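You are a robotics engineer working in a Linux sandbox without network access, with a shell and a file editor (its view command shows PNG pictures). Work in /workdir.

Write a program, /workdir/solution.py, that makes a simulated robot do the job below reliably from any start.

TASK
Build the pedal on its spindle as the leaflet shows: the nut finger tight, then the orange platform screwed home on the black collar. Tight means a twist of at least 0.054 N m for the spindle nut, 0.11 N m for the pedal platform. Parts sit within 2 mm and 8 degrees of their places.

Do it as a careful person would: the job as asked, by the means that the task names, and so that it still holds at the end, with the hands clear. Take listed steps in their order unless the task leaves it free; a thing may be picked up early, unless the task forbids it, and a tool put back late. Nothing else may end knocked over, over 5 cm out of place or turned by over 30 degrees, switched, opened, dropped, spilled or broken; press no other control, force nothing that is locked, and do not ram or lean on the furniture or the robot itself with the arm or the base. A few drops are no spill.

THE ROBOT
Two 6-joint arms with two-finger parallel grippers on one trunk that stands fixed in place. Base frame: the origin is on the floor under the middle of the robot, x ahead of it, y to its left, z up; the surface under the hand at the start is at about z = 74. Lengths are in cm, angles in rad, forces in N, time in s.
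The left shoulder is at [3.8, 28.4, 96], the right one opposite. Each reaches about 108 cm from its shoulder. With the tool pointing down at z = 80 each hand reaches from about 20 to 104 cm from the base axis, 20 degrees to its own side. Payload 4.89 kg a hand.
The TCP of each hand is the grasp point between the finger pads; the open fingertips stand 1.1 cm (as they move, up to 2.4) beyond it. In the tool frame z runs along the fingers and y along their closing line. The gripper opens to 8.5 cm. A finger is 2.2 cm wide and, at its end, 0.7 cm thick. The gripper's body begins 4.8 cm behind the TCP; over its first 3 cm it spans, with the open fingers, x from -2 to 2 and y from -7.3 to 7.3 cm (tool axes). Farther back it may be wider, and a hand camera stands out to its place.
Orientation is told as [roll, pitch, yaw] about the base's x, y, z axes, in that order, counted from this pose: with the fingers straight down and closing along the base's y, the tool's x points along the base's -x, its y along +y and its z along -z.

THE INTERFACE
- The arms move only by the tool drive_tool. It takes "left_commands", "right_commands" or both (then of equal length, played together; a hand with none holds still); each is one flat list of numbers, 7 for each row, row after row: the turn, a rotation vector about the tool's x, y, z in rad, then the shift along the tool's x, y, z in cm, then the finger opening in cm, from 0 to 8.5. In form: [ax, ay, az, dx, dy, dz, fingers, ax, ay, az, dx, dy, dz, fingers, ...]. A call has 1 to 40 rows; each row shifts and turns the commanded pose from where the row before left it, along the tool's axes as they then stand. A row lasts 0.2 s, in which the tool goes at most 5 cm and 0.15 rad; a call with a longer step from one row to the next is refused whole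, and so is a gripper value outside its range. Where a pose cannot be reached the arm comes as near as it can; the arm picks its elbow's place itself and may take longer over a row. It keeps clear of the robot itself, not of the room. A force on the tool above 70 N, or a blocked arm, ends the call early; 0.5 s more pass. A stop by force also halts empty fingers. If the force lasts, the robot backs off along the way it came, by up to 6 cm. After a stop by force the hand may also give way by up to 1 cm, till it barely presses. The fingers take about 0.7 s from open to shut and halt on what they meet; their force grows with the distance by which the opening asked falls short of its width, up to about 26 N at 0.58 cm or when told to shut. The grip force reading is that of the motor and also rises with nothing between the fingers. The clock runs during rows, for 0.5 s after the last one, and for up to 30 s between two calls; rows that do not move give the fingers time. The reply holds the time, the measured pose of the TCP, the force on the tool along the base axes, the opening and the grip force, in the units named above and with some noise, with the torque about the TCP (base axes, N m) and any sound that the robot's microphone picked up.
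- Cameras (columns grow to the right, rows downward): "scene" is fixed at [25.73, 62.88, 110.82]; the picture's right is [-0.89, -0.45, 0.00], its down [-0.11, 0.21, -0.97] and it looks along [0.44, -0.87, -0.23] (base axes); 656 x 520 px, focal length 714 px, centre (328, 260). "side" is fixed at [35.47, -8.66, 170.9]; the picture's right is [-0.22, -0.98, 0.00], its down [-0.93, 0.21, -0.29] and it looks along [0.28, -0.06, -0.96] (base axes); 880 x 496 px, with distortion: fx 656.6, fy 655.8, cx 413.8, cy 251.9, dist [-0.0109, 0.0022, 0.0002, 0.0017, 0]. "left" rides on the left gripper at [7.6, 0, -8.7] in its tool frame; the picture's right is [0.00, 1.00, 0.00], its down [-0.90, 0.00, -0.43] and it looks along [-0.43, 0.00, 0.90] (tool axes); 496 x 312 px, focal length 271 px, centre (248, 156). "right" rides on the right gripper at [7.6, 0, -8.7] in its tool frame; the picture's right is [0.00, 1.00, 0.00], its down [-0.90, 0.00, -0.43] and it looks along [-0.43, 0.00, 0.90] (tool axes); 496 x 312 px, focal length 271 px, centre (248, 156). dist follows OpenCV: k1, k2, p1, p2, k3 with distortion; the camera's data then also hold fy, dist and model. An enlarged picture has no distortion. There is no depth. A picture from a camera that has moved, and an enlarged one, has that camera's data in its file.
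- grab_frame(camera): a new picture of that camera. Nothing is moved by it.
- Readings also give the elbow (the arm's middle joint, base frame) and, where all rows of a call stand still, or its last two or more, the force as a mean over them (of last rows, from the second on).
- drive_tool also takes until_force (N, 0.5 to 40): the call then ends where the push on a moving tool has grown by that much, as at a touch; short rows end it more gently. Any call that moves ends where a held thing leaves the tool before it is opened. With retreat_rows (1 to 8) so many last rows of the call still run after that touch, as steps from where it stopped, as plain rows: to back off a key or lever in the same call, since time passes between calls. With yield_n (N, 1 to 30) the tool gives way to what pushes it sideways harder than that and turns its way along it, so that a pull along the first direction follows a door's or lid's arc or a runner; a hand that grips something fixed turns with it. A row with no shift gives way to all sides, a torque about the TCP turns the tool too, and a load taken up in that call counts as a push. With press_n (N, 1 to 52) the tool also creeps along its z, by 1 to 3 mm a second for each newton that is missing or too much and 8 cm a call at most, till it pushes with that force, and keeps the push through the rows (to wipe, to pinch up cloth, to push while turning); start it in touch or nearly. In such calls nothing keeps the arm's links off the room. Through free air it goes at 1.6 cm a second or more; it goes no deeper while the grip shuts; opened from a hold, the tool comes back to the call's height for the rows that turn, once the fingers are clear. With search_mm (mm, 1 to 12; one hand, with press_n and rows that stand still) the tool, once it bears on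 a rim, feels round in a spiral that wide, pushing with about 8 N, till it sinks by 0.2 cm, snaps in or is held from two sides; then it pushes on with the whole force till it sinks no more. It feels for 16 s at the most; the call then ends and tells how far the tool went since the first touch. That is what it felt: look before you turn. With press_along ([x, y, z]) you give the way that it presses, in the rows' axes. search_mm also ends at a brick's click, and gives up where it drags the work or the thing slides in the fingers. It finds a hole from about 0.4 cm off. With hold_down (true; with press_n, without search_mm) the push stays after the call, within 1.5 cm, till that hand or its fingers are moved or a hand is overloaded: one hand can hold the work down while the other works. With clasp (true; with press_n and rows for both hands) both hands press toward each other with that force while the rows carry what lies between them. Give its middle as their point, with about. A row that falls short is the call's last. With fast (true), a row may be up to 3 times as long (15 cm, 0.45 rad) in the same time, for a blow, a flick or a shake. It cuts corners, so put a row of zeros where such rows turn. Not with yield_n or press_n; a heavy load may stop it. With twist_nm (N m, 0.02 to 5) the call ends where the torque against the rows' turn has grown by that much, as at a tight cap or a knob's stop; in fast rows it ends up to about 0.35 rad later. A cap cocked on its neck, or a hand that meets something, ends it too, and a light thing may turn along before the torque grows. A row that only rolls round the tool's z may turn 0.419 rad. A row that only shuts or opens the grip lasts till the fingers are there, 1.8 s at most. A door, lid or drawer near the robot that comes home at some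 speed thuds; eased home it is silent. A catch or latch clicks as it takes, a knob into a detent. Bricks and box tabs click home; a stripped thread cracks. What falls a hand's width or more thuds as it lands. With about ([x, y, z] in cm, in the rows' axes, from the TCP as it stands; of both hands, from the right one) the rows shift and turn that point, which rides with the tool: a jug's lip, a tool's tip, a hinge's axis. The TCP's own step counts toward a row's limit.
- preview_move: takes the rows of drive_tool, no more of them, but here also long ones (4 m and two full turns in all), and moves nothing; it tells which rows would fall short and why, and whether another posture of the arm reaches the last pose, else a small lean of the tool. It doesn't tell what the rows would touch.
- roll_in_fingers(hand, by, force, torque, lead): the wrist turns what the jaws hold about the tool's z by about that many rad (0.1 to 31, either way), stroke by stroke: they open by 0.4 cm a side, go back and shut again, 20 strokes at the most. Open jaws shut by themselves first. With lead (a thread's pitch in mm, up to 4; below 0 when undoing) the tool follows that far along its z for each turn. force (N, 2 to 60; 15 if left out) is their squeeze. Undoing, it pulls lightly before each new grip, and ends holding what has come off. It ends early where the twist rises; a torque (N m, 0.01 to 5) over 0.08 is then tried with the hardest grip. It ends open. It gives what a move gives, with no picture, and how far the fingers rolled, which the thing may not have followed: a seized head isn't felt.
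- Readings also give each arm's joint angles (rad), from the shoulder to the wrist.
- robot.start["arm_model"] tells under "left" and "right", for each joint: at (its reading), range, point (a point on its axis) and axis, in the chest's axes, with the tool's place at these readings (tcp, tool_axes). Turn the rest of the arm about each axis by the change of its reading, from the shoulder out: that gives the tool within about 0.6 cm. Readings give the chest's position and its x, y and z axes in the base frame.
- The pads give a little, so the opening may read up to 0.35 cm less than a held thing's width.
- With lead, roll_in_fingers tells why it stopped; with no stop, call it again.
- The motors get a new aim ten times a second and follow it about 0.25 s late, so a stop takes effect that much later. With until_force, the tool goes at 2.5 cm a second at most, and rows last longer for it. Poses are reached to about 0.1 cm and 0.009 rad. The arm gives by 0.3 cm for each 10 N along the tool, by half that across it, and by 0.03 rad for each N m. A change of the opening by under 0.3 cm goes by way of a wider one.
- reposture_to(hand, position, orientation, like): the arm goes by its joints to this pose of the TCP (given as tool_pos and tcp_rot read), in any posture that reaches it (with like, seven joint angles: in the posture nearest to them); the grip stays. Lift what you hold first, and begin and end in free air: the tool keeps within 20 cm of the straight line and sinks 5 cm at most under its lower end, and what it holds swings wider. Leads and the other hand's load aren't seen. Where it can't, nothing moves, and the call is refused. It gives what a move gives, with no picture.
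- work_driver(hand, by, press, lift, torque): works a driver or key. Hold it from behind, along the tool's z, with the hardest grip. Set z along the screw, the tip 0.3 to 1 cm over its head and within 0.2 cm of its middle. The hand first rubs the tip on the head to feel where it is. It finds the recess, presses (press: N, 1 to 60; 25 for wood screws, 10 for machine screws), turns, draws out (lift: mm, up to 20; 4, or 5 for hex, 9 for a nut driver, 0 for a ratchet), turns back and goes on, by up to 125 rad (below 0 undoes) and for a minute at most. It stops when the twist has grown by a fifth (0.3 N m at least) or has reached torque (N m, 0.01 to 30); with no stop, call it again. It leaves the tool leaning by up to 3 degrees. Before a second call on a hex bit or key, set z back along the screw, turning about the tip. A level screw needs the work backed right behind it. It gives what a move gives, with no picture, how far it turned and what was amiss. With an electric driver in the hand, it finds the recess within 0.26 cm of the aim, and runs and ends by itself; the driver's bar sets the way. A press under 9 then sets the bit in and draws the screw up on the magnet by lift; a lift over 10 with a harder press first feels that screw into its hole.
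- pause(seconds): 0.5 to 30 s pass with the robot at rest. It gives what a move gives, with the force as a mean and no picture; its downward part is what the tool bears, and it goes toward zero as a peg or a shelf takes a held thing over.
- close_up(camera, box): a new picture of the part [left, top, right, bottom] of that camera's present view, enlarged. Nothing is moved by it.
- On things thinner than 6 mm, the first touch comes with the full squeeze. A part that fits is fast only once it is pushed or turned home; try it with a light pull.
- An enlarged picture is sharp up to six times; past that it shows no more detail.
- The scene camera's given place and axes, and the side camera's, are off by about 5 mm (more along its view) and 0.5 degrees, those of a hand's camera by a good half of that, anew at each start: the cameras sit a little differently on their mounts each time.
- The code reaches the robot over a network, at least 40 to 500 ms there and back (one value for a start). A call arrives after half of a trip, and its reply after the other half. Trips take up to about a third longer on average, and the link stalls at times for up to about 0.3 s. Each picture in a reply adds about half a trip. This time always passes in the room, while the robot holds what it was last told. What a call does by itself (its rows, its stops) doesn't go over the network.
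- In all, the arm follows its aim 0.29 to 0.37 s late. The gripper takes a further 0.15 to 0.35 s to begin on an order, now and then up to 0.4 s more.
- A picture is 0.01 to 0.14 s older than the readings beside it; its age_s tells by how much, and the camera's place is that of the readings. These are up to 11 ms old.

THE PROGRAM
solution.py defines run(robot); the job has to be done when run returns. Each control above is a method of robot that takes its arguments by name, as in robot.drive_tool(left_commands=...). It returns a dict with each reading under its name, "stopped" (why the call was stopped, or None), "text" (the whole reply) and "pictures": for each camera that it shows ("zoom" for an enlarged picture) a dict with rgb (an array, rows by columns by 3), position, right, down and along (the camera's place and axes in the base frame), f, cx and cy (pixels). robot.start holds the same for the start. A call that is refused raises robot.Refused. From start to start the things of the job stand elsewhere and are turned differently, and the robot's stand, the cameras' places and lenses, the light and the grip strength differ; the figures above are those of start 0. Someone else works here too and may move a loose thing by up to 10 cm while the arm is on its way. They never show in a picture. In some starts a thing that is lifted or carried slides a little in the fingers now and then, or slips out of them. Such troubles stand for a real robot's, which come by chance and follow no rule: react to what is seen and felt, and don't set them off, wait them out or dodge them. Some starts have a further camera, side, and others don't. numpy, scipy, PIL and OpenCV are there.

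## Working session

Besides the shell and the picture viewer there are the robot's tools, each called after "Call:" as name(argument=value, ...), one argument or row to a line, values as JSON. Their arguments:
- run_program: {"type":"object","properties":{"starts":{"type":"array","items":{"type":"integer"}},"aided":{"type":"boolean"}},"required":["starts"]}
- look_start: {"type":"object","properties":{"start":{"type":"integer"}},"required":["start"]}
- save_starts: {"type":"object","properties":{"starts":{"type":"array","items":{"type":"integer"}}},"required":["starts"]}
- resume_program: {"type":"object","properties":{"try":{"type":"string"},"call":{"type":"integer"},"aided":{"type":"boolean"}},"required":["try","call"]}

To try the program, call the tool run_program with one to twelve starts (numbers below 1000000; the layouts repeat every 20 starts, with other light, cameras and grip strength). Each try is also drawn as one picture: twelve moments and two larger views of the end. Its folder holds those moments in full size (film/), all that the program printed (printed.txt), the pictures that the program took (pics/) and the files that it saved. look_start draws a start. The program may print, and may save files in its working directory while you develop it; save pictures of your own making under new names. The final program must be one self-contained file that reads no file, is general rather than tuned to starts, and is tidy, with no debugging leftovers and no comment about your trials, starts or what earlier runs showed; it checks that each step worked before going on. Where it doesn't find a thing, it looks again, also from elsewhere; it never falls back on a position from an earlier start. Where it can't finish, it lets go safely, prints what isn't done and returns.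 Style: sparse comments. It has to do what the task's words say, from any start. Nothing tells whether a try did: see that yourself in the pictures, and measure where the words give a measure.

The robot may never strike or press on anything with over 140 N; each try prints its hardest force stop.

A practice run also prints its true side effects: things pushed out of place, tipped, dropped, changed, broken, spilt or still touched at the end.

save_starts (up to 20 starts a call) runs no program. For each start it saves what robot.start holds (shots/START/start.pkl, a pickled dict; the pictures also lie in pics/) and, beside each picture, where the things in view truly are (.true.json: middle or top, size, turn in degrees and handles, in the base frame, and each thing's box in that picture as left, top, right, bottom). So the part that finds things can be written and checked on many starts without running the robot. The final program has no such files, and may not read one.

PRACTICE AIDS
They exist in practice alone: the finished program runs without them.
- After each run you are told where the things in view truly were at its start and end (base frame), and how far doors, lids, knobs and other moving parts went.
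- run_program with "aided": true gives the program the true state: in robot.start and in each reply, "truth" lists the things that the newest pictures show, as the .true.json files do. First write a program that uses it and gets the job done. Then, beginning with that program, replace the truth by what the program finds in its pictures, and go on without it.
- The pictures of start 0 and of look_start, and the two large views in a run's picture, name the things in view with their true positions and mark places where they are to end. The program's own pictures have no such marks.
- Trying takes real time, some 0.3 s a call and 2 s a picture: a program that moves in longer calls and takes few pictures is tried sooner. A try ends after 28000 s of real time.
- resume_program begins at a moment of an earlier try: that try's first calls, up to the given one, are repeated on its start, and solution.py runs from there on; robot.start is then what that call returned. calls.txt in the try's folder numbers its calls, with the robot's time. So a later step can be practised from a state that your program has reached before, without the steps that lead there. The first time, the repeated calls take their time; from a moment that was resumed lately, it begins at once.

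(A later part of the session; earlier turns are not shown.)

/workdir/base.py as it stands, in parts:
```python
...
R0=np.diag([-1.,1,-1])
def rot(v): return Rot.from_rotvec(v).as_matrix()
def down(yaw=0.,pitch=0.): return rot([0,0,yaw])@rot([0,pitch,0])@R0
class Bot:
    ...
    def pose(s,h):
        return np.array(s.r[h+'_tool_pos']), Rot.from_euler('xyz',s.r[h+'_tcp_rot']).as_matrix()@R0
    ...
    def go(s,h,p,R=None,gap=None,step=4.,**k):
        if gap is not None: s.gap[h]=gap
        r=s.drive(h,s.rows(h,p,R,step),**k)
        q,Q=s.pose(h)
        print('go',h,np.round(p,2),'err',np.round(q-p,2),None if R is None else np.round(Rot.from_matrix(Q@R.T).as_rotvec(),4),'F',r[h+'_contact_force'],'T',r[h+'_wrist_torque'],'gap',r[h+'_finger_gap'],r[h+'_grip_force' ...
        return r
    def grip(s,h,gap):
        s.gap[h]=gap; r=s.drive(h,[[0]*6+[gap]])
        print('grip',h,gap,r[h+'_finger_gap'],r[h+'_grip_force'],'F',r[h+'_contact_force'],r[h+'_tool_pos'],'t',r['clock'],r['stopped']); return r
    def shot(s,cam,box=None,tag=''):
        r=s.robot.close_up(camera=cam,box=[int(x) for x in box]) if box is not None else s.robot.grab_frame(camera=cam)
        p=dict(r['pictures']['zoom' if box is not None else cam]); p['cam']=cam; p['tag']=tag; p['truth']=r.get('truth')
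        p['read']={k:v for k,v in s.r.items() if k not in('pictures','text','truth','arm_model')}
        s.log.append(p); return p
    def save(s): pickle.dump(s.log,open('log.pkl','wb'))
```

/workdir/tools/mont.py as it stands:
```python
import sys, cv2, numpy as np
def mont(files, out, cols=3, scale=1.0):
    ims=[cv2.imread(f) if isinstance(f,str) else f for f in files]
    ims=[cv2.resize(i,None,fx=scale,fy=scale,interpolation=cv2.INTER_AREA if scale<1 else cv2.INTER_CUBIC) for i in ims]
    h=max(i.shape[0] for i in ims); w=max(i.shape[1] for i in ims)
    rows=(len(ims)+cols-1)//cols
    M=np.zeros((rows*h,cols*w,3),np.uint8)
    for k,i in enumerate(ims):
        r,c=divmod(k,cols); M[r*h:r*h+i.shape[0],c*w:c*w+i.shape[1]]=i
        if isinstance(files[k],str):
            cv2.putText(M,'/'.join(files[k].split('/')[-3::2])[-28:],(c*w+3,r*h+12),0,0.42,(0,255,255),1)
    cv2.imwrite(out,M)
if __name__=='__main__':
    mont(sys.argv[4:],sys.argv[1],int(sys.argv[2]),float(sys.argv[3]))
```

Call:
run_program(
  starts=[0],
)

```text
start 0: the program ran to its end; ended at 77 s after 69 calls; force stops 0; side effects: none; picture: runs/005_start0/film.png
truly, at the start (base frame, cm): spindle seal middle [63.2, 6.5, 76.2], turned -90.0 degrees; lock collar middle [72.9, 1.5, 76.9], turned -95.0 degrees; pedal bearing middle [66.9, 1.0, 75.0], turned -82.0 degrees; pedal bearing middle [73.0, 5.2, 75.0], turned -80.0 degrees; bearing sleeve middle [68.2, 4.0, 77.1], turned -90.0 degrees; spindle nut middle [64.7, -29.0, 75.1], turned -90.0 degrees; pedal platform middle [72.7, -29.0, 81.0], turned -90.0 degrees; yellow plug middle [57.7, -48.6, 74.6], turned 0.0 degrees; red plug middle [64.1, -48.6, 74.6], turned 0.0 degrees; white plug middle [60.9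, -55.0, 74.6], turned 0.0 degrees; blue plug middle [67.3, -55.0, 74.6], turned 0.0 degrees
truly, at the end (base frame, cm): spindle seal middle [63.2, 6.5, 76.2], turned -90.0 degrees; lock collar middle [72.9, 1.5, 76.9], turned -95.0 degrees; pedal bearing middle [66.9, 1.0, 75.0], turned -82.0 degrees; pedal bearing middle [73.0, 5.2, 75.0], turned -80.0 degrees; bearing sleeve middle [68.2, 4.0, 77.1], turned -90.0 degrees; spindle nut middle [64.7, -29.0, 75.1], turned -90.0 degrees; pedal platform middle [72.7, -29.0, 81.0], turned -90.0 degrees; leaflet middle [90.6, -10.6, 87.3], turned -84.0 degrees; yellow plug middle [57.7, -48.6, 74.6], turned 0.0 degrees; red plug middle [64.1, -48.6, 74.6], turned 0.0 degrees; white plug middle [60.9, -55.0, 74.6], turned 0.0 degrees; blue plug middle [67.3, -55.0, 74.6], turned 0.0 degrees
] err [-0.04  0.07  0.01] [-0.003 -0.     0.005] [0.552, 0.869, 0.0, 0.887, 1.758, 1.567, 0.557] 60.0 None
[ 68.   -12.    92.06] err [-0.04  0.07 -0.02] [-0.003 -0.     0.005] [0.552, 0.869, 0.0, 0.887, 1.758, 1.567, 0.557] 60.9 None
[ 68.   -12.    92.09] err [-0.03  0.08  0.03] [-0.003 -0.     0.005] [0.552, 0.869, 0.0, 0.885, 1.756, 1.567, 0.557] 61.8 None
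[ 68.   -12.    92.12] err [-0.03  0.08 -0.01] [-0.003 -0.     0.005] [0.552, 0.869, 0.0, 0.885, 1.756, 1.567, 0.557] 62.7 None
[ 68.   -12.    92.15] err [-0.03  0.08 -0.04] [-0.003 -0.     0.005] [0.552, 0.869, 0.0, 0.885, 1.756, 1.567, 0.557] 63.5 None
[ 68.   -12.    92.18] err [-0.03  0.08 -0.07] [-0.003 -0.     0.005] [0.552, 0.869, 0.0, 0.885, 1.756, 1.567, 0.557] 64.4 None
[ 68.   -12.    92.15] err [-0.03  0.08 -0.04] [-0.003 -0.     0.005] [0.552, 0.869, 0.0, 0.885, 1.756, 1.567, 0.557] 65.3 None
[ 68.   -12.    92.12] err [-0.03  0.08 -0.01] [-0.003 -0.     0.005] [0.552, 0.869, 0.0, 0.885, 1.756, 1.567, 0.557] 66.2 None
[ 68.   -12.    92.09] err [-0.03  0.08  0.02] [-0.003 -0.     0.005] [0.552, 0.869, 0.0, 0.885, 1.756, 1.567, 0.557] 67.0 None
[ 68.   -12.    92.06] err [-0.03  0.08  0.05] [-0.003 -0.     0.005] [0.552, 0.869, 0.0, 0.885, 1.756, 1.567, 0.557] 67.9 None
[ 68.   -12.    92.03] err [-0.05  0.07 -0.02] [-0.003 -0.     0.005] [0.552, 0.869, 0.0, 0.887, 1.758, 1.567, 0.557] 68.8 None
[ 68. -12.  92.] err [-0.05  0.07  0.02] [-0.003 -0.     0.005] [0.552, 0.869, 0.0, 0.887, 1.758, 1.567, 0.557] 69.7 None
down
[ 68. -12.  92.] err [ 0.04  0.12 -0.07] [-0.003 -0.     0.005] [0.55, 0.871, 0.0, 0.887, 1.758, 1.567, 0.555] 70.5 None
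[ 68.  -12.   91.6] err [ 0.04  0.13 -0.05] [-0.003 -0.     0.005] [0.55, 0.873, 0.0, 0.892, 1.766, 1.567, 0.557] 71.4 None
[ 68.  -12.   91.2] err [0.03 0.15 0.02] [-0.003 -0.     0.005] [0.55, 0.874, 0.0, 0.897, 1.773, 1.567, 0.557] 72.3 None
[ 68.  -12.   90.8] err [ 0.04  0.13 -0.05] [-0.003 -0.     0.005] [0.55, 0.878, 0.0, 0.902, 1.782, 1.567, 0.555] 73.2 None
[ 68.  -12.   90.4] err [-0.02  0.01 -0.05] [-0.002  0.001  0.005] [0.552, 0.881, 0.0, 0.906, 1.789, 1.567, 0.557] 74.0 None
[ 68. -12.  90.] err [-0.05  0.04  0.05] [-0.003 -0.     0.005] [0.552, 0.881, 0.0, 0.916, 1.799, 1.567, 0.557] 75.0 None
[ 68.  -12.   89.6] err [-0.02  0.07  0.07] [-0.003 -0.     0.005] [0.552, 0.885, 0.0, 0.92, 1.806, 1.567, 0.557] 75.9 None
[ 68.  -12.   89.2] err [-0.05  0.06 -0.05] [-0.003 -0.     0.005] [0.552, 0.888, 0.0, 0.927, 1.817, 1.567, 0.557] 76.8 None
```

```bash
cd /workdir; d=$(ls -d runs/* | tail -1); cat $d/printed.txt
```

```text
go right [ 55 -45 110] err [0.1  0.06 0.07] [0.002 0.    0.   ] F [0.7, -0.7, 0.1] T [0.04, 0.03, 0.01] gap 8.53 0.1 None t 1.4 []
[68.  4. 95.] err [-0.01 -0.14 -0.12] [ 0.002  0.002 -0.   ] [0.367, 0.606, 0.0, 1.271, 1.874, 1.573, 0.368] 3.7 None
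[68.  4. 95.] err [-0.03 -0.09 -0.13] [0. 0. 0.] [0.367, 0.604, 0.0, 1.276, 1.88, 1.571, 0.367] 4.6 None
[68.  4. 95.] err [-0.03 -0.1  -0.12] [0. 0. 0.] [0.367, 0.604, 0.0, 1.274, 1.88, 1.571, 0.367] 6.0 None
[68.  4. 88.] err [ 0.02 -0.03 -0.05] [ 0.0048 -0.0018  0.005 ] [0.367, 0.667, 0.0, 1.358, 2.025, 1.576, 1.372] 8.3 None
[68.  4. 88.] err [ 0.02 -0.02 -0.05] [ 0.0053 -0.001   0.002 ] [0.367, 0.667, 0.0, 1.358, 2.025, 1.576, 1.368] 9.2 None
[68.  4. 88.] err [ 0.01 -0.02 -0.06] [ 0.0053 -0.001   0.002 ] [0.367, 0.667, 0.0, 1.358, 2.025, 1.576, 1.368] 10.7 None
[66.  4. 90.] err [0.02 0.04 0.07] [-0.0046 -0.002   0.0039] [0.328, 0.803, 0.0, 1.012, 1.438, 1.44, 0.307] 12.9 None
[66.  4. 90.] err [0.01 0.05 0.04] [-0.0028 -0.      0.0062] [0.328, 0.803, 0.0, 1.012, 1.436, 1.44, 0.309] 13.8 None
[66.  4. 90.] err [0.01 0.05 0.05] [-0.0028 -0.      0.0062] [0.328, 0.803, 0.0, 1.012, 1.436, 1.44, 0.309] 15.3 None
[ 68. -12.  97.] err [-0.07  0.16  0.  ] [ 0.     0.002 -0.002] [0.552, 0.848, 0.0, 0.794, 1.642, 1.571, 0.55] 17.2 None
[ 68. -12.  97.] err [-0.05  0.17 -0.01] [-0.002  0.002  0.   ] [0.552, 0.848, 0.0, 0.798, 1.646, 1.569, 0.55] 18.0 None
[ 68. -12.  97.] err [-0.05  0.17 -0.01] [-0.002  0.002  0.   ] [0.552, 0.848, 0.0, 0.798, 1.646, 1.569, 0.55] 19.5 None
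[ 68. -12.  92.] err [-0.01  0.08  0.03] [-0.0011  0.0026 -0.001 ] [0.552, 0.871, 0.0, 0.881, 1.751, 1.567, 1.749] 22.0 None
[ 68. -12.  92.] err [-0.02  0.08  0.02] [-0.0011  0.0026 -0.005 ] [0.552, 0.871, 0.0, 0.881, 1.751, 1.567, 1.747] 22.9 None
[ 68. -12.  92.] err [-0.02  0.08  0.02] [-0.0011  0.0026 -0.005 ] [0.552, 0.871, 0.0, 0.881, 1.751, 1.569, 1.747] 24.3 None
[ 62. -12.  92.] err [-0.04  0.08 -0.08] [-0.0018 -0.001  -0.003 ] [0.689, 0.654, 0.0, 1.466, 2.522, 1.88, 0.623] 27.0 None
[ 62. -12.  92.] err [-0.02  0.07 -0.07] [-0.0026 -0.001  -0.0014] [0.689, 0.654, 0.0, 1.466, 2.522, 1.88, 0.625] 27.9 None
[ 62. -12.  92.] err [-0.02  0.07 -0.07] [-0.0026 -0.001  -0.0014] [0.689, 0.654, 0.0, 1.466, 2.522, 1.88, 0.625] 29.4 None
[ 60.  10. 100.] err [0.   0.22 0.1 ] [-0.007 -0.001  0.006] [0.314, 0.33, 0.0, 1.552, 1.885, 1.566, 0.319] 31.2 None
[ 60.  10. 100.] err [0.   0.2  0.08] [-0.003 -0.     0.005] [0.316, 0.332, 0.0, 1.548, 1.88, 1.567, 0.321] 32.1 None
[ 60.  10. 100.] err [0.   0.2  0.08] [-0.003 -0.     0.005] [0.316, 0.332, 0.0, 1.548, 1.88, 1.567, 0.321] 33.6 None
[ 68. -12.  92.] err [-0.29  0.04 -0.02] [-0.002  0.001  0.005] [0.553, 0.866, 0.0, 0.894, 1.759, 1.569, 0.559] 35.8 None
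[ 68. -12.  92.] err [-0.25  0.08 -0.03] [-0.003 -0.     0.005] [0.553, 0.864, 0.0, 0.897, 1.763, 1.567, 0.559] 36.7 None
[ 68. -12.  92.] err [-0.25  0.08 -0.03] [-0.003 -0.     0.005] [0.553, 0.864, 0.0, 0.897, 1.763, 1.567, 0.559] 38.2 None
small
[ 68.03 -12.    92.  ] err [-0.2   0.11 -0.02] [-0.003 -0.     0.005] [0.552, 0.866, 0.0, 0.894, 1.761, 1.567, 0.557] 39.0 None
[ 68.06 -12.    92.  ] err [-0.09  0.06 -0.04] [-0.003 -0.     0.005] [0.552, 0.869, 0.0, 0.887, 1.758, 1.567, 0.557] 39.9 None
[ 68.09 -12.    92.  ] err [-0.12  0.06 -0.03] [-0.003 -0.     0.005] [0.552, 0.869, 0.0, 0.887, 1.758, 1.567, 0.557] 40.8 None
[ 68.12 -12.    92.  ] err [-0.08  0.14 -0.03] [-0.003 -0.     0.005] [0.55, 0.871, 0.0, 0.885, 1.758, 1.567, 0.555] 41.7 None
[ 68.15 -12.    92.  ] err [-0.11  0.14 -0.03] [-0.003 -0.     0.005] [0.55, 0.871, 0.0, 0.885, 1.758, 1.567, 0.555] 42.5 None
[ 68.18 -12.    92.  ] err [-0.14  0.14 -0.03] [-0.003 -0.     0.005] [0.55, 0.871, 0.0, 0.885, 1.758, 1.567, 0.555] 43.4 None
[ 68.15 -12.    92.  ] err [-0.12  0.12  0.08] [-0.003 -0.     0.005] [0.55, 0.871, 0.0, 0.883, 1.756, 1.567, 0.555] 44.3 None
[ 68.12 -12.    92.  ] err [-0.03  0.01 -0.05] [-0.003 -0.     0.005] [0.552, 0.874, 0.0, 0.88, 1.754, 1.567, 0.557] 45.2 None
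[ 68.09 -12.    92.  ] err [-0.04  0.12  0.  ] [-0.003 -0.     0.005] [0.55, 0.871, 0.0, 0.885, 1.758, 1.567, 0.555] 46.0 None
[ 68.06 -12.    92.  ] err [-0.12  0.06  0.01] [-0.003 -0.     0.005] [0.552, 0.869, 0.0, 0.887, 1.758, 1.567, 0.557] 46.9 None
[ 68.03 -12.    92.  ] err [-0.1   0.06  0.01] [-0.003 -0.     0.005] [0.552, 0.869, 0.0, 0.887, 1.758, 1.567, 0.557] 47.8 None
[ 68. -12.  92.] err [-0.07  0.06  0.01] [-0.003 -0.     0.005] [0.552, 0.869, 0.0, 0.887, 1.758, 1.567, 0.557] 48.7 None
[ 68.   -11.97  92.  ] err [-0.07  0.03  0.01] [-0.003 -0.     0.005] [0.552, 0.869, 0.0, 0.887, 1.758, 1.567, 0.557] 49.5 None
[ 68.   -11.94  92.  ] err [-0.07  0.    0.01] [-0.003 -0.     0.005] [0.552, 0.869, 0.0, 0.887, 1.758, 1.567, 0.557] 50.4 None
[ 68.   -11.91  92.  ] err [-0.07 -0.03  0.01] [-0.003 -0.     0.005] [0.552, 0.869, 0.0, 0.887, 1.758, 1.567, 0.557] 51.3 None
[ 68.   -11.88  92.  ] err [-0.1   0.04  0.03] [-0.003 -0.     0.005] [0.552, 0.866, 0.0, 0.892, 1.759, 1.567, 0.557] 52.2 None
[ 68.   -11.85  92.  ] err [-0.1   0.01  0.02] [-0.003 -0.     0.005] [0.552, 0.867, 0.0, 0.892, 1.759, 1.567, 0.557] 53.0 None
[ 68.   -11.82  92.  ] err [-0.1  -0.02  0.02] [-0.003 -0.     0.005] [0.552, 0.866, 0.0, 0.892, 1.759, 1.567, 0.557] 53.9 None
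[ 68.   -11.85  92.  ] err [-0.1   0.01  0.02] [-0.003 -0.     0.005] [0.552, 0.866, 0.0, 0.892, 1.759, 1.567, 0.557] 54.8 None
[ 68.   -11.88  92.  ] err [-0.1   0.04  0.02] [-0.003 -0.     0.005] [0.552, 0.866, 0.0, 0.892, 1.759, 1.567, 0.557] 55.7 None
[ 68.   -11.91  92.  ] err [-0.1   0.07  0.02] [-0.003 -0.     0.005] [0.552, 0.866, 0.0, 0.892, 1.759, 1.567, 0.557] 56.5 None
[ 68.   -11.94  92.  ] err [-0.1   0.1   0.02] [-0.003 -0.     0.005] [0.552, 0.866, 0.0, 0.892, 1.759, 1.567, 0.557] 57.4 None
[ 68.   -11.97  92.  ] err [-0.04  0.04  0.04] [-0.003 -0.     0.005] [0.552, 0.869, 0.0, 0.887, 1.758, 1.567, 0.557] 58.3 None
[ 68. -12.  92.] err [-0.04  0.07  0.04] [-0.003 -0.     0.005] [0.552, 0.869, 0.0, 0.887, 1.758, 1.567, 0.557] 59.2 None
[ 68.   -12.    92.03] err [-0.04  0.07  0.01] [-0.003 -0.     0.005] [0.552, 0.869, 0.0, 0.887, 1.758, 1.567, 0.557] 60.0 None
[ 68.   -12.    92.06] err [-0.04  0.07 -0.02] [-0.003 -0.     0.005] [0.552, 0.869, 0.0, 0.887, 1.758, 1.567, 0.557] 60.9 None
[ 68.   -12.    92.09] err [-0.03  0.08  0.03] [-0.003 -0.     0.005] [0.552, 0.869, 0.0, 0.885, 1.756, 1.567, 0.557] 61.8 None
[ 68.   -12.    92.12] err [-0.03  0.08 -0.01] [-0.003 -0.     0.005] [0.552, 0.869, 0.0, 0.885, 1.756, 1.567, 0.557] 62.7 None
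[ 68.   -12.    92.15] err [-0.03  0.08 -0.04] [-0.003 -0.     0.005] [0.552, 0.869, 0.0, 0.885, 1.756, 1.567, 0.557] 63.5 None
[ 68.   -12.    92.18] err [-0.03  0.08 -0.07] [-0.003 -0.     0.005] [0.552, 0.869, 0.0, 0.885, 1.756, 1.567, 0.557] 64.4 None
[ 68.   -12.    92.15] err [-0.03  0.08 -0.04] [-0.003 -0.     0.005] [0.552, 0.869, 0.0, 0.885, 1.756, 1.567, 0.557] 65.3 None
[ 68.   -12.    92.12] err [-0.03  0.08 -0.01] [-0.003 -0.     0.005] [0.552, 0.869, 0.0, 0.885, 1.756, 1.567, 0.557] 66.2 None
[ 68.   -12.    92.09] err [-0.03  0.08  0.02] [-0.003 -0.     0.005] [0.552, 0.869, 0.0, 0.885, 1.756, 1.567, 0.557] 67.0 None
[ 68.   -12.    92.06] err [-0.03  0.08  0.05] [-0.003 -0.     0.005] [0.552, 0.869, 0.0, 0.885, 1.756, 1.567, 0.557] 67.9 None
[ 68.   -12.    92.03] err [-0.05  0.07 -0.02] [-0.003 -0.     0.005] [0.552, 0.869, 0.0, 0.887, 1.758, 1.567, 0.557] 68.8 None
[ 68. -12.  92.] err [-0.05  0.07  0.02] [-0.003 -0.     0.005] [0.552, 0.869, 0.0, 0.887, 1.758, 1.567, 0.557] 69.7 None
down
[ 68. -12.  92.] err [ 0.04  0.12 -0.07] [-0.003 -0.     0.005] [0.55, 0.871, 0.0, 0.887, 1.758, 1.567, 0.555] 70.5 None
[ 68.  -12.   91.6] err [ 0.04  0.13 -0.05] [-0.003 -0.     0.005] [0.55, 0.873, 0.0, 0.892, 1.766, 1.567, 0.557] 71.4 None
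[ 68.  -12.   91.2] err [0.03 0.15 0.02] [-0.003 -0.     0.005] [0.55, 0.874, 0.0, 0.897, 1.773, 1.567, 0.557] 72.3 None
[ 68.  -12.   90.8] err [ 0.04  0.13 -0.05] [-0.003 -0.     0.005] [0.55, 0.878, 0.0, 0.902, 1.782, 1.567, 0.555] 73.2 None
[ 68.  -12.   90.4] err [-0.02  0.01 -0.05] [-0.002  0.001  0.005] [0.552, 0.881, 0.0, 0.906, 1.789, 1.567, 0.557] 74.0 None
[ 68. -12.  90.] err [-0.05  0.04  0.05] [-0.003 -0.     0.005] [0.552, 0.881, 0.0, 0.916, 1.799, 1.567, 0.557] 75.0 None
[ 68.  -12.   89.6] err [-0.02  0.07  0.07] [-0.003 -0.     0.005] [0.552, 0.885, 0.0, 0.92, 1.806, 1.567, 0.557] 75.9 None
[ 68.  -12.   89.2] err [-0.05  0.06 -0.05] [-0.003 -0.     0.005] [0.552, 0.888, 0.0, 0.927, 1.817, 1.567, 0.557] 76.8 None
```

```bash
cd /workdir; cat > tools/ba0.py <<'EOF'
import sys; sys.path.insert(0,'/workdir')
import pickle,numpy as np,cv2
from base import *
from scipy.optimize import least_squares
L=pickle.load(open('runs/004_start0/log.pkl','rb'))[:20]
def blobs(p):
    im=p['rgb'].astype(np.float32); g=im.min(2)
    k=int(p['f']/25*2)|1
    bg=cv2.morphologyEx(g,cv2.MORPH_OPEN,cv2.getStructuringElement(cv2.MORPH_ELLIPSE,(k,k)))
    t=g-bg; m=(t>45)&(bg<100)
    n,lab,st,c=cv2.connectedComponentsWithStats(m.astype(np.uint8))
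    out=[]
    for i in range(1,n):
        x,y,w,h,a=st[i]
        if a<12 or a<.55*w*h or x<1 or y<1 or x+w>=495 or y+h>=311: continue
        mm=cv2.dilate((lab==i).astype(np.uint8),np.ones((3,3)))>0
        top=np.percentile(t[lab==i],50)
        wt=np.clip((t-.2*top)/(.5*top),0,1)*mm; yy,xx=np.indices(g.shape)
        out.append([(wt*xx).sum()/wt.sum(),(wt*yy).sum()/wt.sum(),wt.sum()])
    return np.array(out).reshape(-1,3)
def axes(p): return np.array([p['right'],p['down'],p['along']]).T
def onz(p,uv,z):
    d=axes(p)@np.array([(uv[0]-p['cx'])/p['f'],(uv[1]-p['cy'])/p['f'],1]); return p['position']+d*(z-p['position'][2])/d[2]
pts=[]
for i,p in enumerate(L):
    for b in blobs(p): pts.append((i,b,onz(p,b,74.9)))
cl=[]
for i,b,X in pts:
    for c in cl:
        if np.linalg.norm(np.mean([q[2] for q in c],0)-X)<.8: c.append((i,b,X)); break
    else: cl.append([(i,b,X)])
cl=[c for c in cl if len(c)>=3]
for c in cl: print(len(c),np.round(np.mean([q[2] for q in c],0),2),np.round(np.std([q[2] for q in c],0),2))
def model(x,mode,half):
    res=[]
    for j,c in enumerate(cl):
        X=x[7+3*j:10+3*j]
        for i,b,_ in c:
            p=L[i]
            if mode=='cam': A=axes(p); C=p['position']
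            else:
                r=p['read']; P=np.array(r['left_tool_pos']); R=Rot.from_euler('xyz',r['left_tcp_rot']).as_matrix()@R0
                A=R@np.array([[0,1,0],[-.9021,0,-.4315],[-.4315,0,.9021]]).T; C=P+R@[7.6,0,-8.7]
            q=rot(x[:3]).T@(A.T@(X-C)-x[3:6]); f=p['f']*(1+x[6])
            res+= [(q[0]/q[2]*f+p['cx']-half-b[0])*271/p['f'],(q[1]/q[2]*f+p['cy']-half-b[1])*271/p['f']]
    return np.array(res)
x0=np.r_[np.zeros(7),np.concatenate([np.mean([q[2] for q in c],0) for c in cl])]
for mode in['cam','read']:
  for half in[0,.5]:
    s=least_squares(model,x0,args=(mode,half),loss='soft_l1',f_scale=.2)
    print(mode,half,np.round(s.x[:7],4),'med',np.median(abs(s.fun)),s.cost)
    if half: print(np.round(s.x[7:].reshape(-1,3),3))
    if half and mode=='cam': np.save('view/cal0.npy',s.x[:7])
EOF
python3 tools/ba0.py
```

```text
9 [60.55 -0.79 74.9 ] [0.11 0.24 0.  ]
8 [60.54  8.68 74.9 ] [0.09 0.2  0.  ]
8 [62.83  6.78 74.9 ] [0.03 0.27 0.  ]
8 [ 65.55 -16.19  74.9 ] [0.17 0.27 0.  ]
10 [65.55 -7.84 74.9 ] [0.15 0.27 0.  ]
4 [66.54  1.02 74.9 ] [0.08 0.15 0.  ]
14 [71.95 -7.83 74.9 ] [0.16 0.27 0.  ]
12 [74.96 -0.75 74.9 ] [0.15 0.24 0.  ]
9 [74.96  8.67 74.9 ] [0.1  0.18 0.  ]
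5 [ 75.91 -23.33  74.9 ] [0.17 0.28 0.  ]
4 [79.73 -3.76 74.9 ] [0.13 0.24 0.  ]
3 [80.91  4.64 74.9 ] [0.17 0.13 0.  ]
11 [ 71.98 -16.16  74.9 ] [0.19 0.27 0.  ]
4 [ 61.47 -23.16  74.9 ] [0.16 0.19 0.  ]
3 [ 64.25 -29.33  74.9 ] [0.06 0.14 0.  ]
3 [ 92.72 -11.9   74.9 ] [0.16 0.02 0.  ]
cam 0 [-0.0012  0.0019 -0.003  -0.0512  0.3624  0.2277  0.0022] med 0.12372594628088507 6.868566807385157
cam 0.5 [ 3.000e-04  1.000e-03 -3.100e-03 -7.030e-02  3.642e-01  2.387e-01
  1.800e-03] med 0.09556087043487466 5.576888813850403
[[ 60.929  -0.766  74.813]
 [ 60.921   8.637  74.819]
 [ 63.152   6.452  76.377]
 [ 65.941 -16.241  74.84 ]
 [ 65.93   -7.838  74.839]
 [ 66.868   0.937  75.204]
 [ 72.344  -7.821  74.861]
 [ 75.331  -0.73   74.852]
 [ 75.322   8.662  74.86 ]
 [ 76.327 -23.303  74.834]
 [ 80.135  -3.606  75.044]
 [ 80.81    4.591  75.42 ]
 [ 72.371 -16.224  74.855]
 [ 61.944 -23.367  74.769]
 [ 64.634 -28.996  75.534]
 [ 93.304 -11.828  74.945]]
read 0 [ 0.0009  0.0015 -0.0016 -0.0409  0.3207  0.3471 -0.0016] med 0.13271292857561434 7.045150313020455
read 0.5 [ 0.0026  0.0007 -0.0016 -0.0621  0.3261  0.3688 -0.0024] med 0.09315673499042276 5.6226159396191635
[[ 60.96   -0.689  74.844]
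 [ 60.962   8.717  74.853]
 [ 63.193   6.53   76.399]
 [ 65.96  -16.175  74.867]
 [ 65.965  -7.776  74.863]
 [ 66.901   1.011  75.232]
 [ 72.373  -7.77   74.884]
 [ 75.38   -0.674  74.85 ]
 [ 75.365   8.724  74.869]
 [ 76.326 -23.253  74.885]
 [ 80.17   -3.556  75.059]
 [ 80.821   4.643  75.471]
 [ 72.375 -16.167  74.896]
 [ 61.951 -23.255  74.885]
 [ 64.634 -28.933  75.588]
 [ 93.414 -11.796  74.872]]
```

```bash
cd /workdir; cat >> base.py <<'EOF'
CAL=np.load('/workdir/view/cal0.npy')
def axes(p): return np.array([p['right'],p['down'],p['along']]).T
def proj(p,X,cal=None):
    cal=CAL if cal is None else cal
    q=((np.array(X,float)-p['position'])@axes(p)-cal[3:6])@rot(cal[:3]); f=p['f']*(1+cal[6])
    return np.stack([q[...,0]/q[...,2]*f+p['cx']-.5,q[...,1]/q[...,2]*f+p['cy']-.5],-1)
def ray(p,uv,cal=None):
    cal=CAL if cal is None else cal
    f=p['f']*(1+cal[6]); A=axes(p)
    return p['position']+A@cal[3:6], A@rot(cal[:3])@np.array([(uv[0]+.5-p['cx'])/f,(uv[1]+.5-p['cy'])/f,1])
def zoom(b,cam,X,k,tag=''):
    if cam in('left','right'):
        P,R=b.pose(cam); A=R@np.array([[0,1,0],[-.9021,0,-.4315],[-.4315,0,.9021]]).T
        p=dict(position=P+R@[7.6,0,-8.7],right=A[:,0],down=A[:,1],along=A[:,2],f=271,cx=248,cy=156); W,H=496,312
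    else:
        p=b.robot.start['pictures'][cam]; H,W=p['rgb'].shape[:2]
    u,v=proj(p,X,np.zeros(7)); w,h=W/k/2,H/k/2
    u=np.clip(u,w,W-w); v=np.clip(v,h,H-h)
    return b.shot(cam,[u-w,v-h,u+w,v+h],tag)
def rpy(R): return [float(x) for x in Rot.from_matrix(R@R0.T).as_euler('xyz')]
EOF
cat > solution.py <<'EOF'
import sys,os; sys.path.insert(0,'/workdir')
from base import *
def run(robot):
    b=Bot(robot)
    b.go('right',[55,-45,110],down(0))
    b.go('left',[56,4,85],down(0))
    for g in [8.5,6,4,2.5,1.5,0]:
        b.go('left',[55,4,77.5],down(0),gap=g); b.grip('left',g)
        r=b.go('left',[55,4,74],down(0),step=.1,until_force=3)
        r=robot.pause(seconds=1); b.r=r; print('   ',r['left_tool_pos'],r['left_mean force'],r['left_finger_gap'])
    b.go('left',[50,10,100],down(0),gap=8.5)
    S=np.array([69.15,-12.03,0])
    phi=-.5; a=np.array([np.cos(phi),np.sin(phi),0])
    R=down(phi+np.pi,1.45)
    r=robot.reposture_to(hand='left',position=list(S-18*a+[0,0,96]),orientation=rpy(R),like=[.5,.2,0,1.7,.3,-1.57,0]); b.r=r; print(r['text'])
    b.shot('scene'); b.shot('side'); b.shot('left')
    b.go('left',S-10*a+[0,0,84],R); print(b.r['text'])
    b.shot('scene'); b.shot('side'); b.shot('left')
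    for z in [80.5,83,86]: zoom(b,'left',S+[0,0,z],5)
    for z in [77.5,81,84.5]: zoom(b,'left',[72.7,-29,z],4)
    zoom(b,'left',[72.7,-29,81],2)
    b.go('left',S-10*a+[0,0,90],R)
    phi=0.3; a=np.array([np.cos(phi),np.sin(phi),0]); R=down(phi+np.pi,1.45)
    b.go('left',np.array([68.15,4,90])-12*a,R)
    b.go('left',np.array([68.15,4,80])-12*a,R);print(b.r['text'])
    b.shot('scene'); b.shot('left')
    for X in [[63.2,6.5,76],[72.9,1.5,76.5],[68.2,4,76.5],[63.2,1.5,76]]: zoom(b,'left',X,6)
    b.save()
EOF
```

```text
(no output)
```

Call:
run_program(
  starts=[0],
)

```text
start 0: the program ran to its end; ended at 65 s after 51 calls; force stops 0; side effects: none; picture: runs/006_start0/film.png
truly, at the start (base frame, cm): spindle seal middle [63.2, 6.5, 76.2], turned -90.0 degrees; lock collar middle [72.9, 1.5, 76.9], turned -95.0 degrees; pedal bearing middle [66.9, 1.0, 75.0], turned -82.0 degrees; pedal bearing middle [73.0, 5.2, 75.0], turned -80.0 degrees; bearing sleeve middle [68.2, 4.0, 77.1], turned -90.0 degrees; spindle nut middle [64.7, -29.0, 75.1], turned -90.0 degrees; pedal platform middle [72.7, -29.0, 81.0], turned -90.0 degrees; yellow plug middle [57.7, -48.6, 74.6], turned 0.0 degrees; red plug middle [64.1, -48.6, 74.6], turned 0.0 degrees; white plug middle [60.9, -55.0, 74.6], turned 0.0 degrees; blue plug middle [67.3, -55.0, 74.6], turned 0.0 degrees
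truly, at the end (base frame, cm): spindle seal middle [63.2, 6.5, 76.2], turned -90.0 degrees; lock collar middle [72.9, 1.5, 76.9], turned -95.0 degrees; pedal bearing middle [66.9, 1.0, 75.0], turned -82.0 degrees; pedal bearing middle [73.0, 5.2, 75.0], turned -80.0 degrees; bearing sleeve middle [68.2, 4.0, 77.1], turned -90.0 degrees; spindle nut middle [64.7, -29.0, 75.1], turned -90.0 degrees; pedal platform middle [72.7, -29.0, 81.0], turned -90.0 degrees; leaflet middle [90.6, -10.6, 87.3], turned -84.0 degrees; yellow plug middle [57.7, -48.6, 74.6], turned 0.0 degrees; red plug middle [64.1, -48.6, 74.6], turned 0.0 degrees; white plug middle [60.9, -55.0, 74.6], turned 0.0 degrees; blue plug middle [67.3, -55.0, 74.6], turned 0.0 degrees
10.08]
right_tcp_rot: [0.0, 0.0, 0.0]
right_contact_force: [1.0, 0.3, 0.3]
right_wrist_torque: [0.0, 0.02, -0.01]
right_finger_gap: 8.53
right_grip_force: 0.0
right_joint angles: [-0.335, -0.038, 0.0, 1.716, 1.677, 1.571, -0.337]
right_elbow: [4.62, -40.91, 138.63]
chest position: [0.02, -0.01, 96.01]
chest axes: [[1.0, 0.0, 0.0], [0.0, 1.0, 0.0001], [0.0, -0.0001, 1.0]]
go left [60.37 -7.24 84.  ] err [ 0.11  0.11 -0.2 ] [ 0.0004 -0.0002 -0.0006] F [0.5, -0.5, 0.4] T [0.01, -0.01, 0.0] gap 8.52 0.1 None t 59.1 []
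clock: 59.1
left_tool_pos: [60.48, -7.13, 83.8]
left_tcp_rot: [-0.004, 1.45, 2.637]
left_contact_force: [0.5, -0.5, 0.4]
left_wrist_torque: [0.01, -0.01, 0.0]
left_finger_gap: 8.52
left_grip_force: 0.1
left_joint angles: [0.574, 0.693, 0.0, 1.836, 0.838, -1.642, 0.009]
left_elbow: [28.56, 26.9, 128.68]
right_tool_pos: [55.09, -44.95, 110.08]
right_tcp_rot: [0.0, 0.0, 0.0]
right_contact_force: [0.2, -0.1, 0.6]
right_wrist_torque: [0.02, -0.04, 0.0]
right_finger_gap: 8.53
right_grip_force: 0.0
right_joint angles: [-0.335, -0.038, 0.0, 1.717, 1.679, 1.571, -0.337]
right_elbow: [4.62, -40.91, 138.63]
left joints allow a turn about the tool's z of: [2.967, -2.967]
chest position: [0.02, -0.01, 96.01]
chest axes: [[1.0, 0.0, 0.0], [0.0, 1.0, 0.0], [0.0, 0.0, 1.0]]
go left [60.37 -7.24 90.  ] err [-0.02 -0.02  0.05] [0.0005 0.0009 0.0064] F [-0.6, 0.2, -0.4] T [-0.03, 0.01, 0.01] gap 8.52 0.0 None t 61.4 []
go left [56.69  0.45 90.  ] err [ 0.   -0.12  0.19] [-0.003  -0.001  -0.0032] F [-0.3, 0.1, -0.7] T [-0.04, -0.04, -0.01] gap 8.52 0.0 None t 63.2 []
go left [56.69  0.45 80.  ] err [ 0.01  0.07 -0.18] [-0.0019 -0.0048  0.0008] F [-0.5, 0.1, 0.4] T [-0.05, 0.0, 0.01] gap 8.52 0.1 None t 64.5 []
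clock: 64.5
left_tool_pos: [56.7, 0.52, 79.82]
left_tcp_rot: [0.028, 1.454, -2.813]
left_contact_force: [-0.5, 0.1, 0.4]
left_wrist_torque: [-0.05, 0.0, 0.01]
left_finger_gap: 8.52
left_grip_force: 0.1
left_joint angles: [0.81, 0.878, 0.0, 1.6, 0.649, -2.667, 0.232]
left_elbow: [27.97, 17.82, 123.06]
right_tool_pos: [55.09, -44.94, 110.08]
right_tcp_rot: [0.0, 0.0, 0.0]
right_contact_force: [-0.8, -0.1, -0.4]
right_wrist_torque: [-0.01, 0.03, 0.01]
right_finger_gap: 8.53
right_grip_force: 0.1
right_joint angles: [-0.335, -0.038, 0.0, 1.716, 1.677, 1.571, -0.337]
right_elbow: [4.62, -40.91, 138.63]
left joints allow a turn about the tool's z of: [0.698, -1.222]
chest position: [0.02, -0.01, 96.01]
chest axes: [[1.0, 0.0, 0.0], [0.0, 1.0, 0.0], [0.0, 0.0, 1.0]]
```

```bash
cd /workdir; d=$(ls -d runs/* | tail -1); grep -v '^right\|^chest' $d/printed.txt; ls $d/pics/*.png; python3 tools/mont.py view/a.png 4 1 $(ls $d/pics/*left.png $d/pics/*zoom.png | sort | tail -n +2);  python3 tools/mont.py view/b.png 3 .7 $(ls $d/pics/*scene.png $d/pics/*side.png | sort | tail -n +3)
```

```text
go right [ 55 -45 110] err [0.1  0.06 0.07] [0.002 0.    0.   ] F [0.7, -0.7, 0.1] T [0.04, 0.03, 0.01] gap 8.53 0.1 None t 1.4 []
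go left [56  4 85] err [-0.05 -0.14 -0.15] [ 0.004  0.002 -0.   ] F [0.1, -1.3, -0.9] T [0.02, -0.02, 0.0] gap 8.55 0.1 None t 3.7 []
go left [55.   4.  77.5] err [-0.02  0.07  0.08] [0. 0. 0.] F [-0.3, -0.1, 0.1] T [0.01, -0.01, -0.01] gap 8.55 0.0 None t 4.8 []
grip left 8.5 8.55 0.1 F [-1.2, 1.0, -0.2] [55.0, 4.11, 77.56] t 5.7 None
go left [55  4 74] err [0.06 0.13 1.07] [0. 0. 0.] F [-0.4, 0.4, -0.1] T [0.0, 0.01, 0.01] gap 8.55 0.0 stopped in row 28 (left hand): the force on the tool changed by as much as was asked; the commanded pose now lies on the row's line, as far along as the tool got t 11.9 []
    [55.06, 4.13, 75.07] [-0.07, -0.16, 0.08] 8.55
go left [55.   4.  77.5] err [-0.02  0.    0.03] [-0.007 -0.003 -0.   ] F [0.1, -0.2, -0.3] T [0.02, 0.0, 0.02] gap 6.04 0.1 None t 14.9 []
grip left 6 6.04 0.0 F [0.5, 0.3, 0.3] [54.98, 4.0, 77.53] t 15.8 None
go left [55  4 74] err [-0.07  0.03  1.89] [0. 0. 0.] F [0.4, -0.9, 0.2] T [-0.03, 0.01, 0.03] gap 6.04 0.1 stopped in row 19 (left hand): the force on the tool changed by as much as was asked; the commanded pose now lies on the row's line, as far along as the tool got t 20.2 []
    [54.94, 4.02, 75.89] [0.04, 0.16, 0.25] 6.04
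go left [55.   4.  77.5] err [ 0.    0.06 -0.02] [0. 0. 0.] F [0.6, 0.0, -0.7] T [0.0, -0.02, 0.0] gap 4.04 0.0 None t 23.2 []
grip left 4 4.04 0.0 F [0.1, -0.6, 0.5] [55.0, 4.07, 77.47] t 24.1 None
go left [55  4 74] err [ 0.06 -0.04  2.24] [0. 0. 0.] F [0.4, -0.3, 0.5] T [0.0, 0.0, 0.01] gap 4.04 0.1 stopped in row 14 (left hand): the force on the tool changed by as much as was asked; the commanded pose now lies on the row's line, as far along as the tool got t 27.6 []
    [55.06, 3.95, 76.24] [-0.23, 0.07, -0.02] 4.04
go left [55.   4.  77.5] err [0.   0.05 0.  ] [0. 0. 0.] F [0.2, 0.0, -0.4] T [-0.02, -0.01, -0.01] gap 2.51 0.1 None t 30.6 []
grip left 2.5 2.51 0.0 F [-0.1, 0.0, -0.9] [55.0, 4.05, 77.49] t 31.5 None
go left [55  4 74] err [0.   0.01 2.39] [0. 0. 0.] F [0.6, 0.0, 1.0] T [0.02, 0.01, 0.0] gap 2.51 0.1 stopped in row 13 (left hand): the force on the tool changed by as much as was asked; the commanded pose now lies on the row's line, as far along as the tool got t 34.8 []
    [55.0, 4.01, 76.39] [-0.14, 0.07, 0.16] 2.51
go left [55.   4.  77.5] err [-0.06  0.11  0.  ] [0. 0. 0.] F [-0.2, -0.4, -0.8] T [-0.03, 0.0, -0.04] gap 1.55 0.1 None t 37.8 []
grip left 1.5 1.55 0.0 F [0.5, 0.0, 0.4] [54.94, 4.11, 77.5] t 38.7 None
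go left [55  4 74] err [-0.02  0.05  2.42] [0. 0. 0.] F [-1.1, 0.1, 0.4] T [-0.02, 0.03, 0.0] gap 1.55 0.1 stopped in row 13 (left hand): the force on the tool changed by as much as was asked; the commanded pose now lies on the row's line, as far along as the tool got t 41.9 []
    [54.98, 4.05, 76.42] [-0.02, 0.02, -0.16] 1.55
go left [55.   4.  77.5] err [ 0.12 -0.02  0.  ] [0. 0. 0.] F [-0.3, 0.1, -0.6] T [0.0, 0.01, -0.01] gap 0.03 19.0 None t 45.0 []
grip left 0 0.03 19.1 F [0.3, 0.1, -0.1] [55.12, 3.98, 77.5] t 45.9 None
go left [55  4 74] err [-0.02 -0.01  2.37] [0. 0. 0.] F [-1.1, -0.8, 0.4] T [-0.03, -0.01, 0.02] gap 0.03 18.9 stopped in row 13 (left hand): the force on the tool changed by as much as was asked; the commanded pose now lies on the row's line, as far along as the tool got t 49.0 []
    [54.92, 3.95, 76.4] [-0.17, 0.11, 0.03] 0.03
go left [ 50  10 100] err [-0.06 -0.08  0.13] [-0.002 -0.005 -0.   ] F [-0.1, -0.1, -0.4] T [-0.01, 0.02, 0.04] gap 8.52 0.1 None t 52.8 []
clock: 57.3
left_tool_pos: [53.39, -3.41, 95.99]
left_tcp_rot: [0.0, 1.45, 2.639]
left_contact_force: [-0.2, 0.6, -0.1]
left_wrist_torque: [0.01, -0.01, -0.02]
left_finger_gap: 8.52
left_grip_force: 0.0
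left_joint angles: [0.592, 0.332, 0.0, 2.011, 0.649, -1.66, 0.01]
left_elbow: [17.1, 33.85, 136.46]
go left [60.37 -7.24 84.  ] err [ 0.11  0.11 -0.2 ] [ 0.0004 -0.0002 -0.0006] F [0.5, -0.5, 0.4] T [0.01, -0.01, 0.0] gap 8.52 0.1 None t 59.1 []
clock: 59.1
left_tool_pos: [60.48, -7.13, 83.8]
left_tcp_rot: [-0.004, 1.45, 2.637]
left_contact_force: [0.5, -0.5, 0.4]
left_wrist_torque: [0.01, -0.01, 0.0]
left_finger_gap: 8.52
left_grip_force: 0.1
left_joint angles: [0.574, 0.693, 0.0, 1.836, 0.838, -1.642, 0.009]
left_elbow: [28.56, 26.9, 128.68]
left joints allow a turn about the tool's z of: [2.967, -2.967]
go left [60.37 -7.24 90.  ] err [-0.02 -0.02  0.05] [0.0005 0.0009 0.0064] F [-0.6, 0.2, -0.4] T [-0.03, 0.01, 0.01] gap 8.52 0.0 None t 61.4 []
go left [56.69  0.45 90.  ] err [ 0.   -0.12  0.19] [-0.003  -0.001  -0.0032] F [-0.3, 0.1, -0.7] T [-0.04, -0.04, -0.01] gap 8.52 0.0 None t 63.2 []
go left [56.69  0.45 80.  ] err [ 0.01  0.07 -0.18] [-0.0019 -0.0048  0.0008] F [-0.5, 0.1, 0.4] T [-0.05, 0.0, 0.01] gap 8.52 0.1 None t 64.5 []
clock: 64.5
left_tool_pos: [56.7, 0.52, 79.82]
left_tcp_rot: [0.028, 1.454, -2.813]
left_contact_force: [-0.5, 0.1, 0.4]
left_wrist_torque: [-0.05, 0.0, 0.01]
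left_finger_gap: 8.52
left_grip_force: 0.1
left_joint angles: [0.81, 0.878, 0.0, 1.6, 0.649, -2.667, 0.232]
left_elbow: [27.97, 17.82, 123.06]
left joints allow a turn about the tool's z of: [0.698, -1.222]
runs/006_start0/pics/000_left.png
runs/006_start0/pics/000_right.png
runs/006_start0/pics/000_scene.png
runs/006_start0/pics/000_side.png
runs/006_start0/pics/037_scene.png
runs/006_start0/pics/038_side.png
runs/006_start0/pics/039_left.png
runs/006_start0/pics/041_scene.png
runs/006_start0/pics/042_side.png
runs/006_start0/pics/043_left.png
runs/006_start0/pics/044_zoom.png
runs/006_start0/pics/045_zoom.png
runs/006_start0/pics/046_zoom.png
runs/006_start0/pics/047_zoom.png
runs/006_start0/pics/048_zoom.png
runs/006_start0/pics/049_zoom.png
runs/006_start0/pics/050_zoom.png
runs/006_start0/pics/055_scene.png
runs/006_start0/pics/056_left.png
runs/006_start0/pics/057_zoom.png
runs/006_start0/pics/058_zoom.png
runs/006_start0/pics/059_zoom.png
runs/006_start0/pics/060_zoom.png
```

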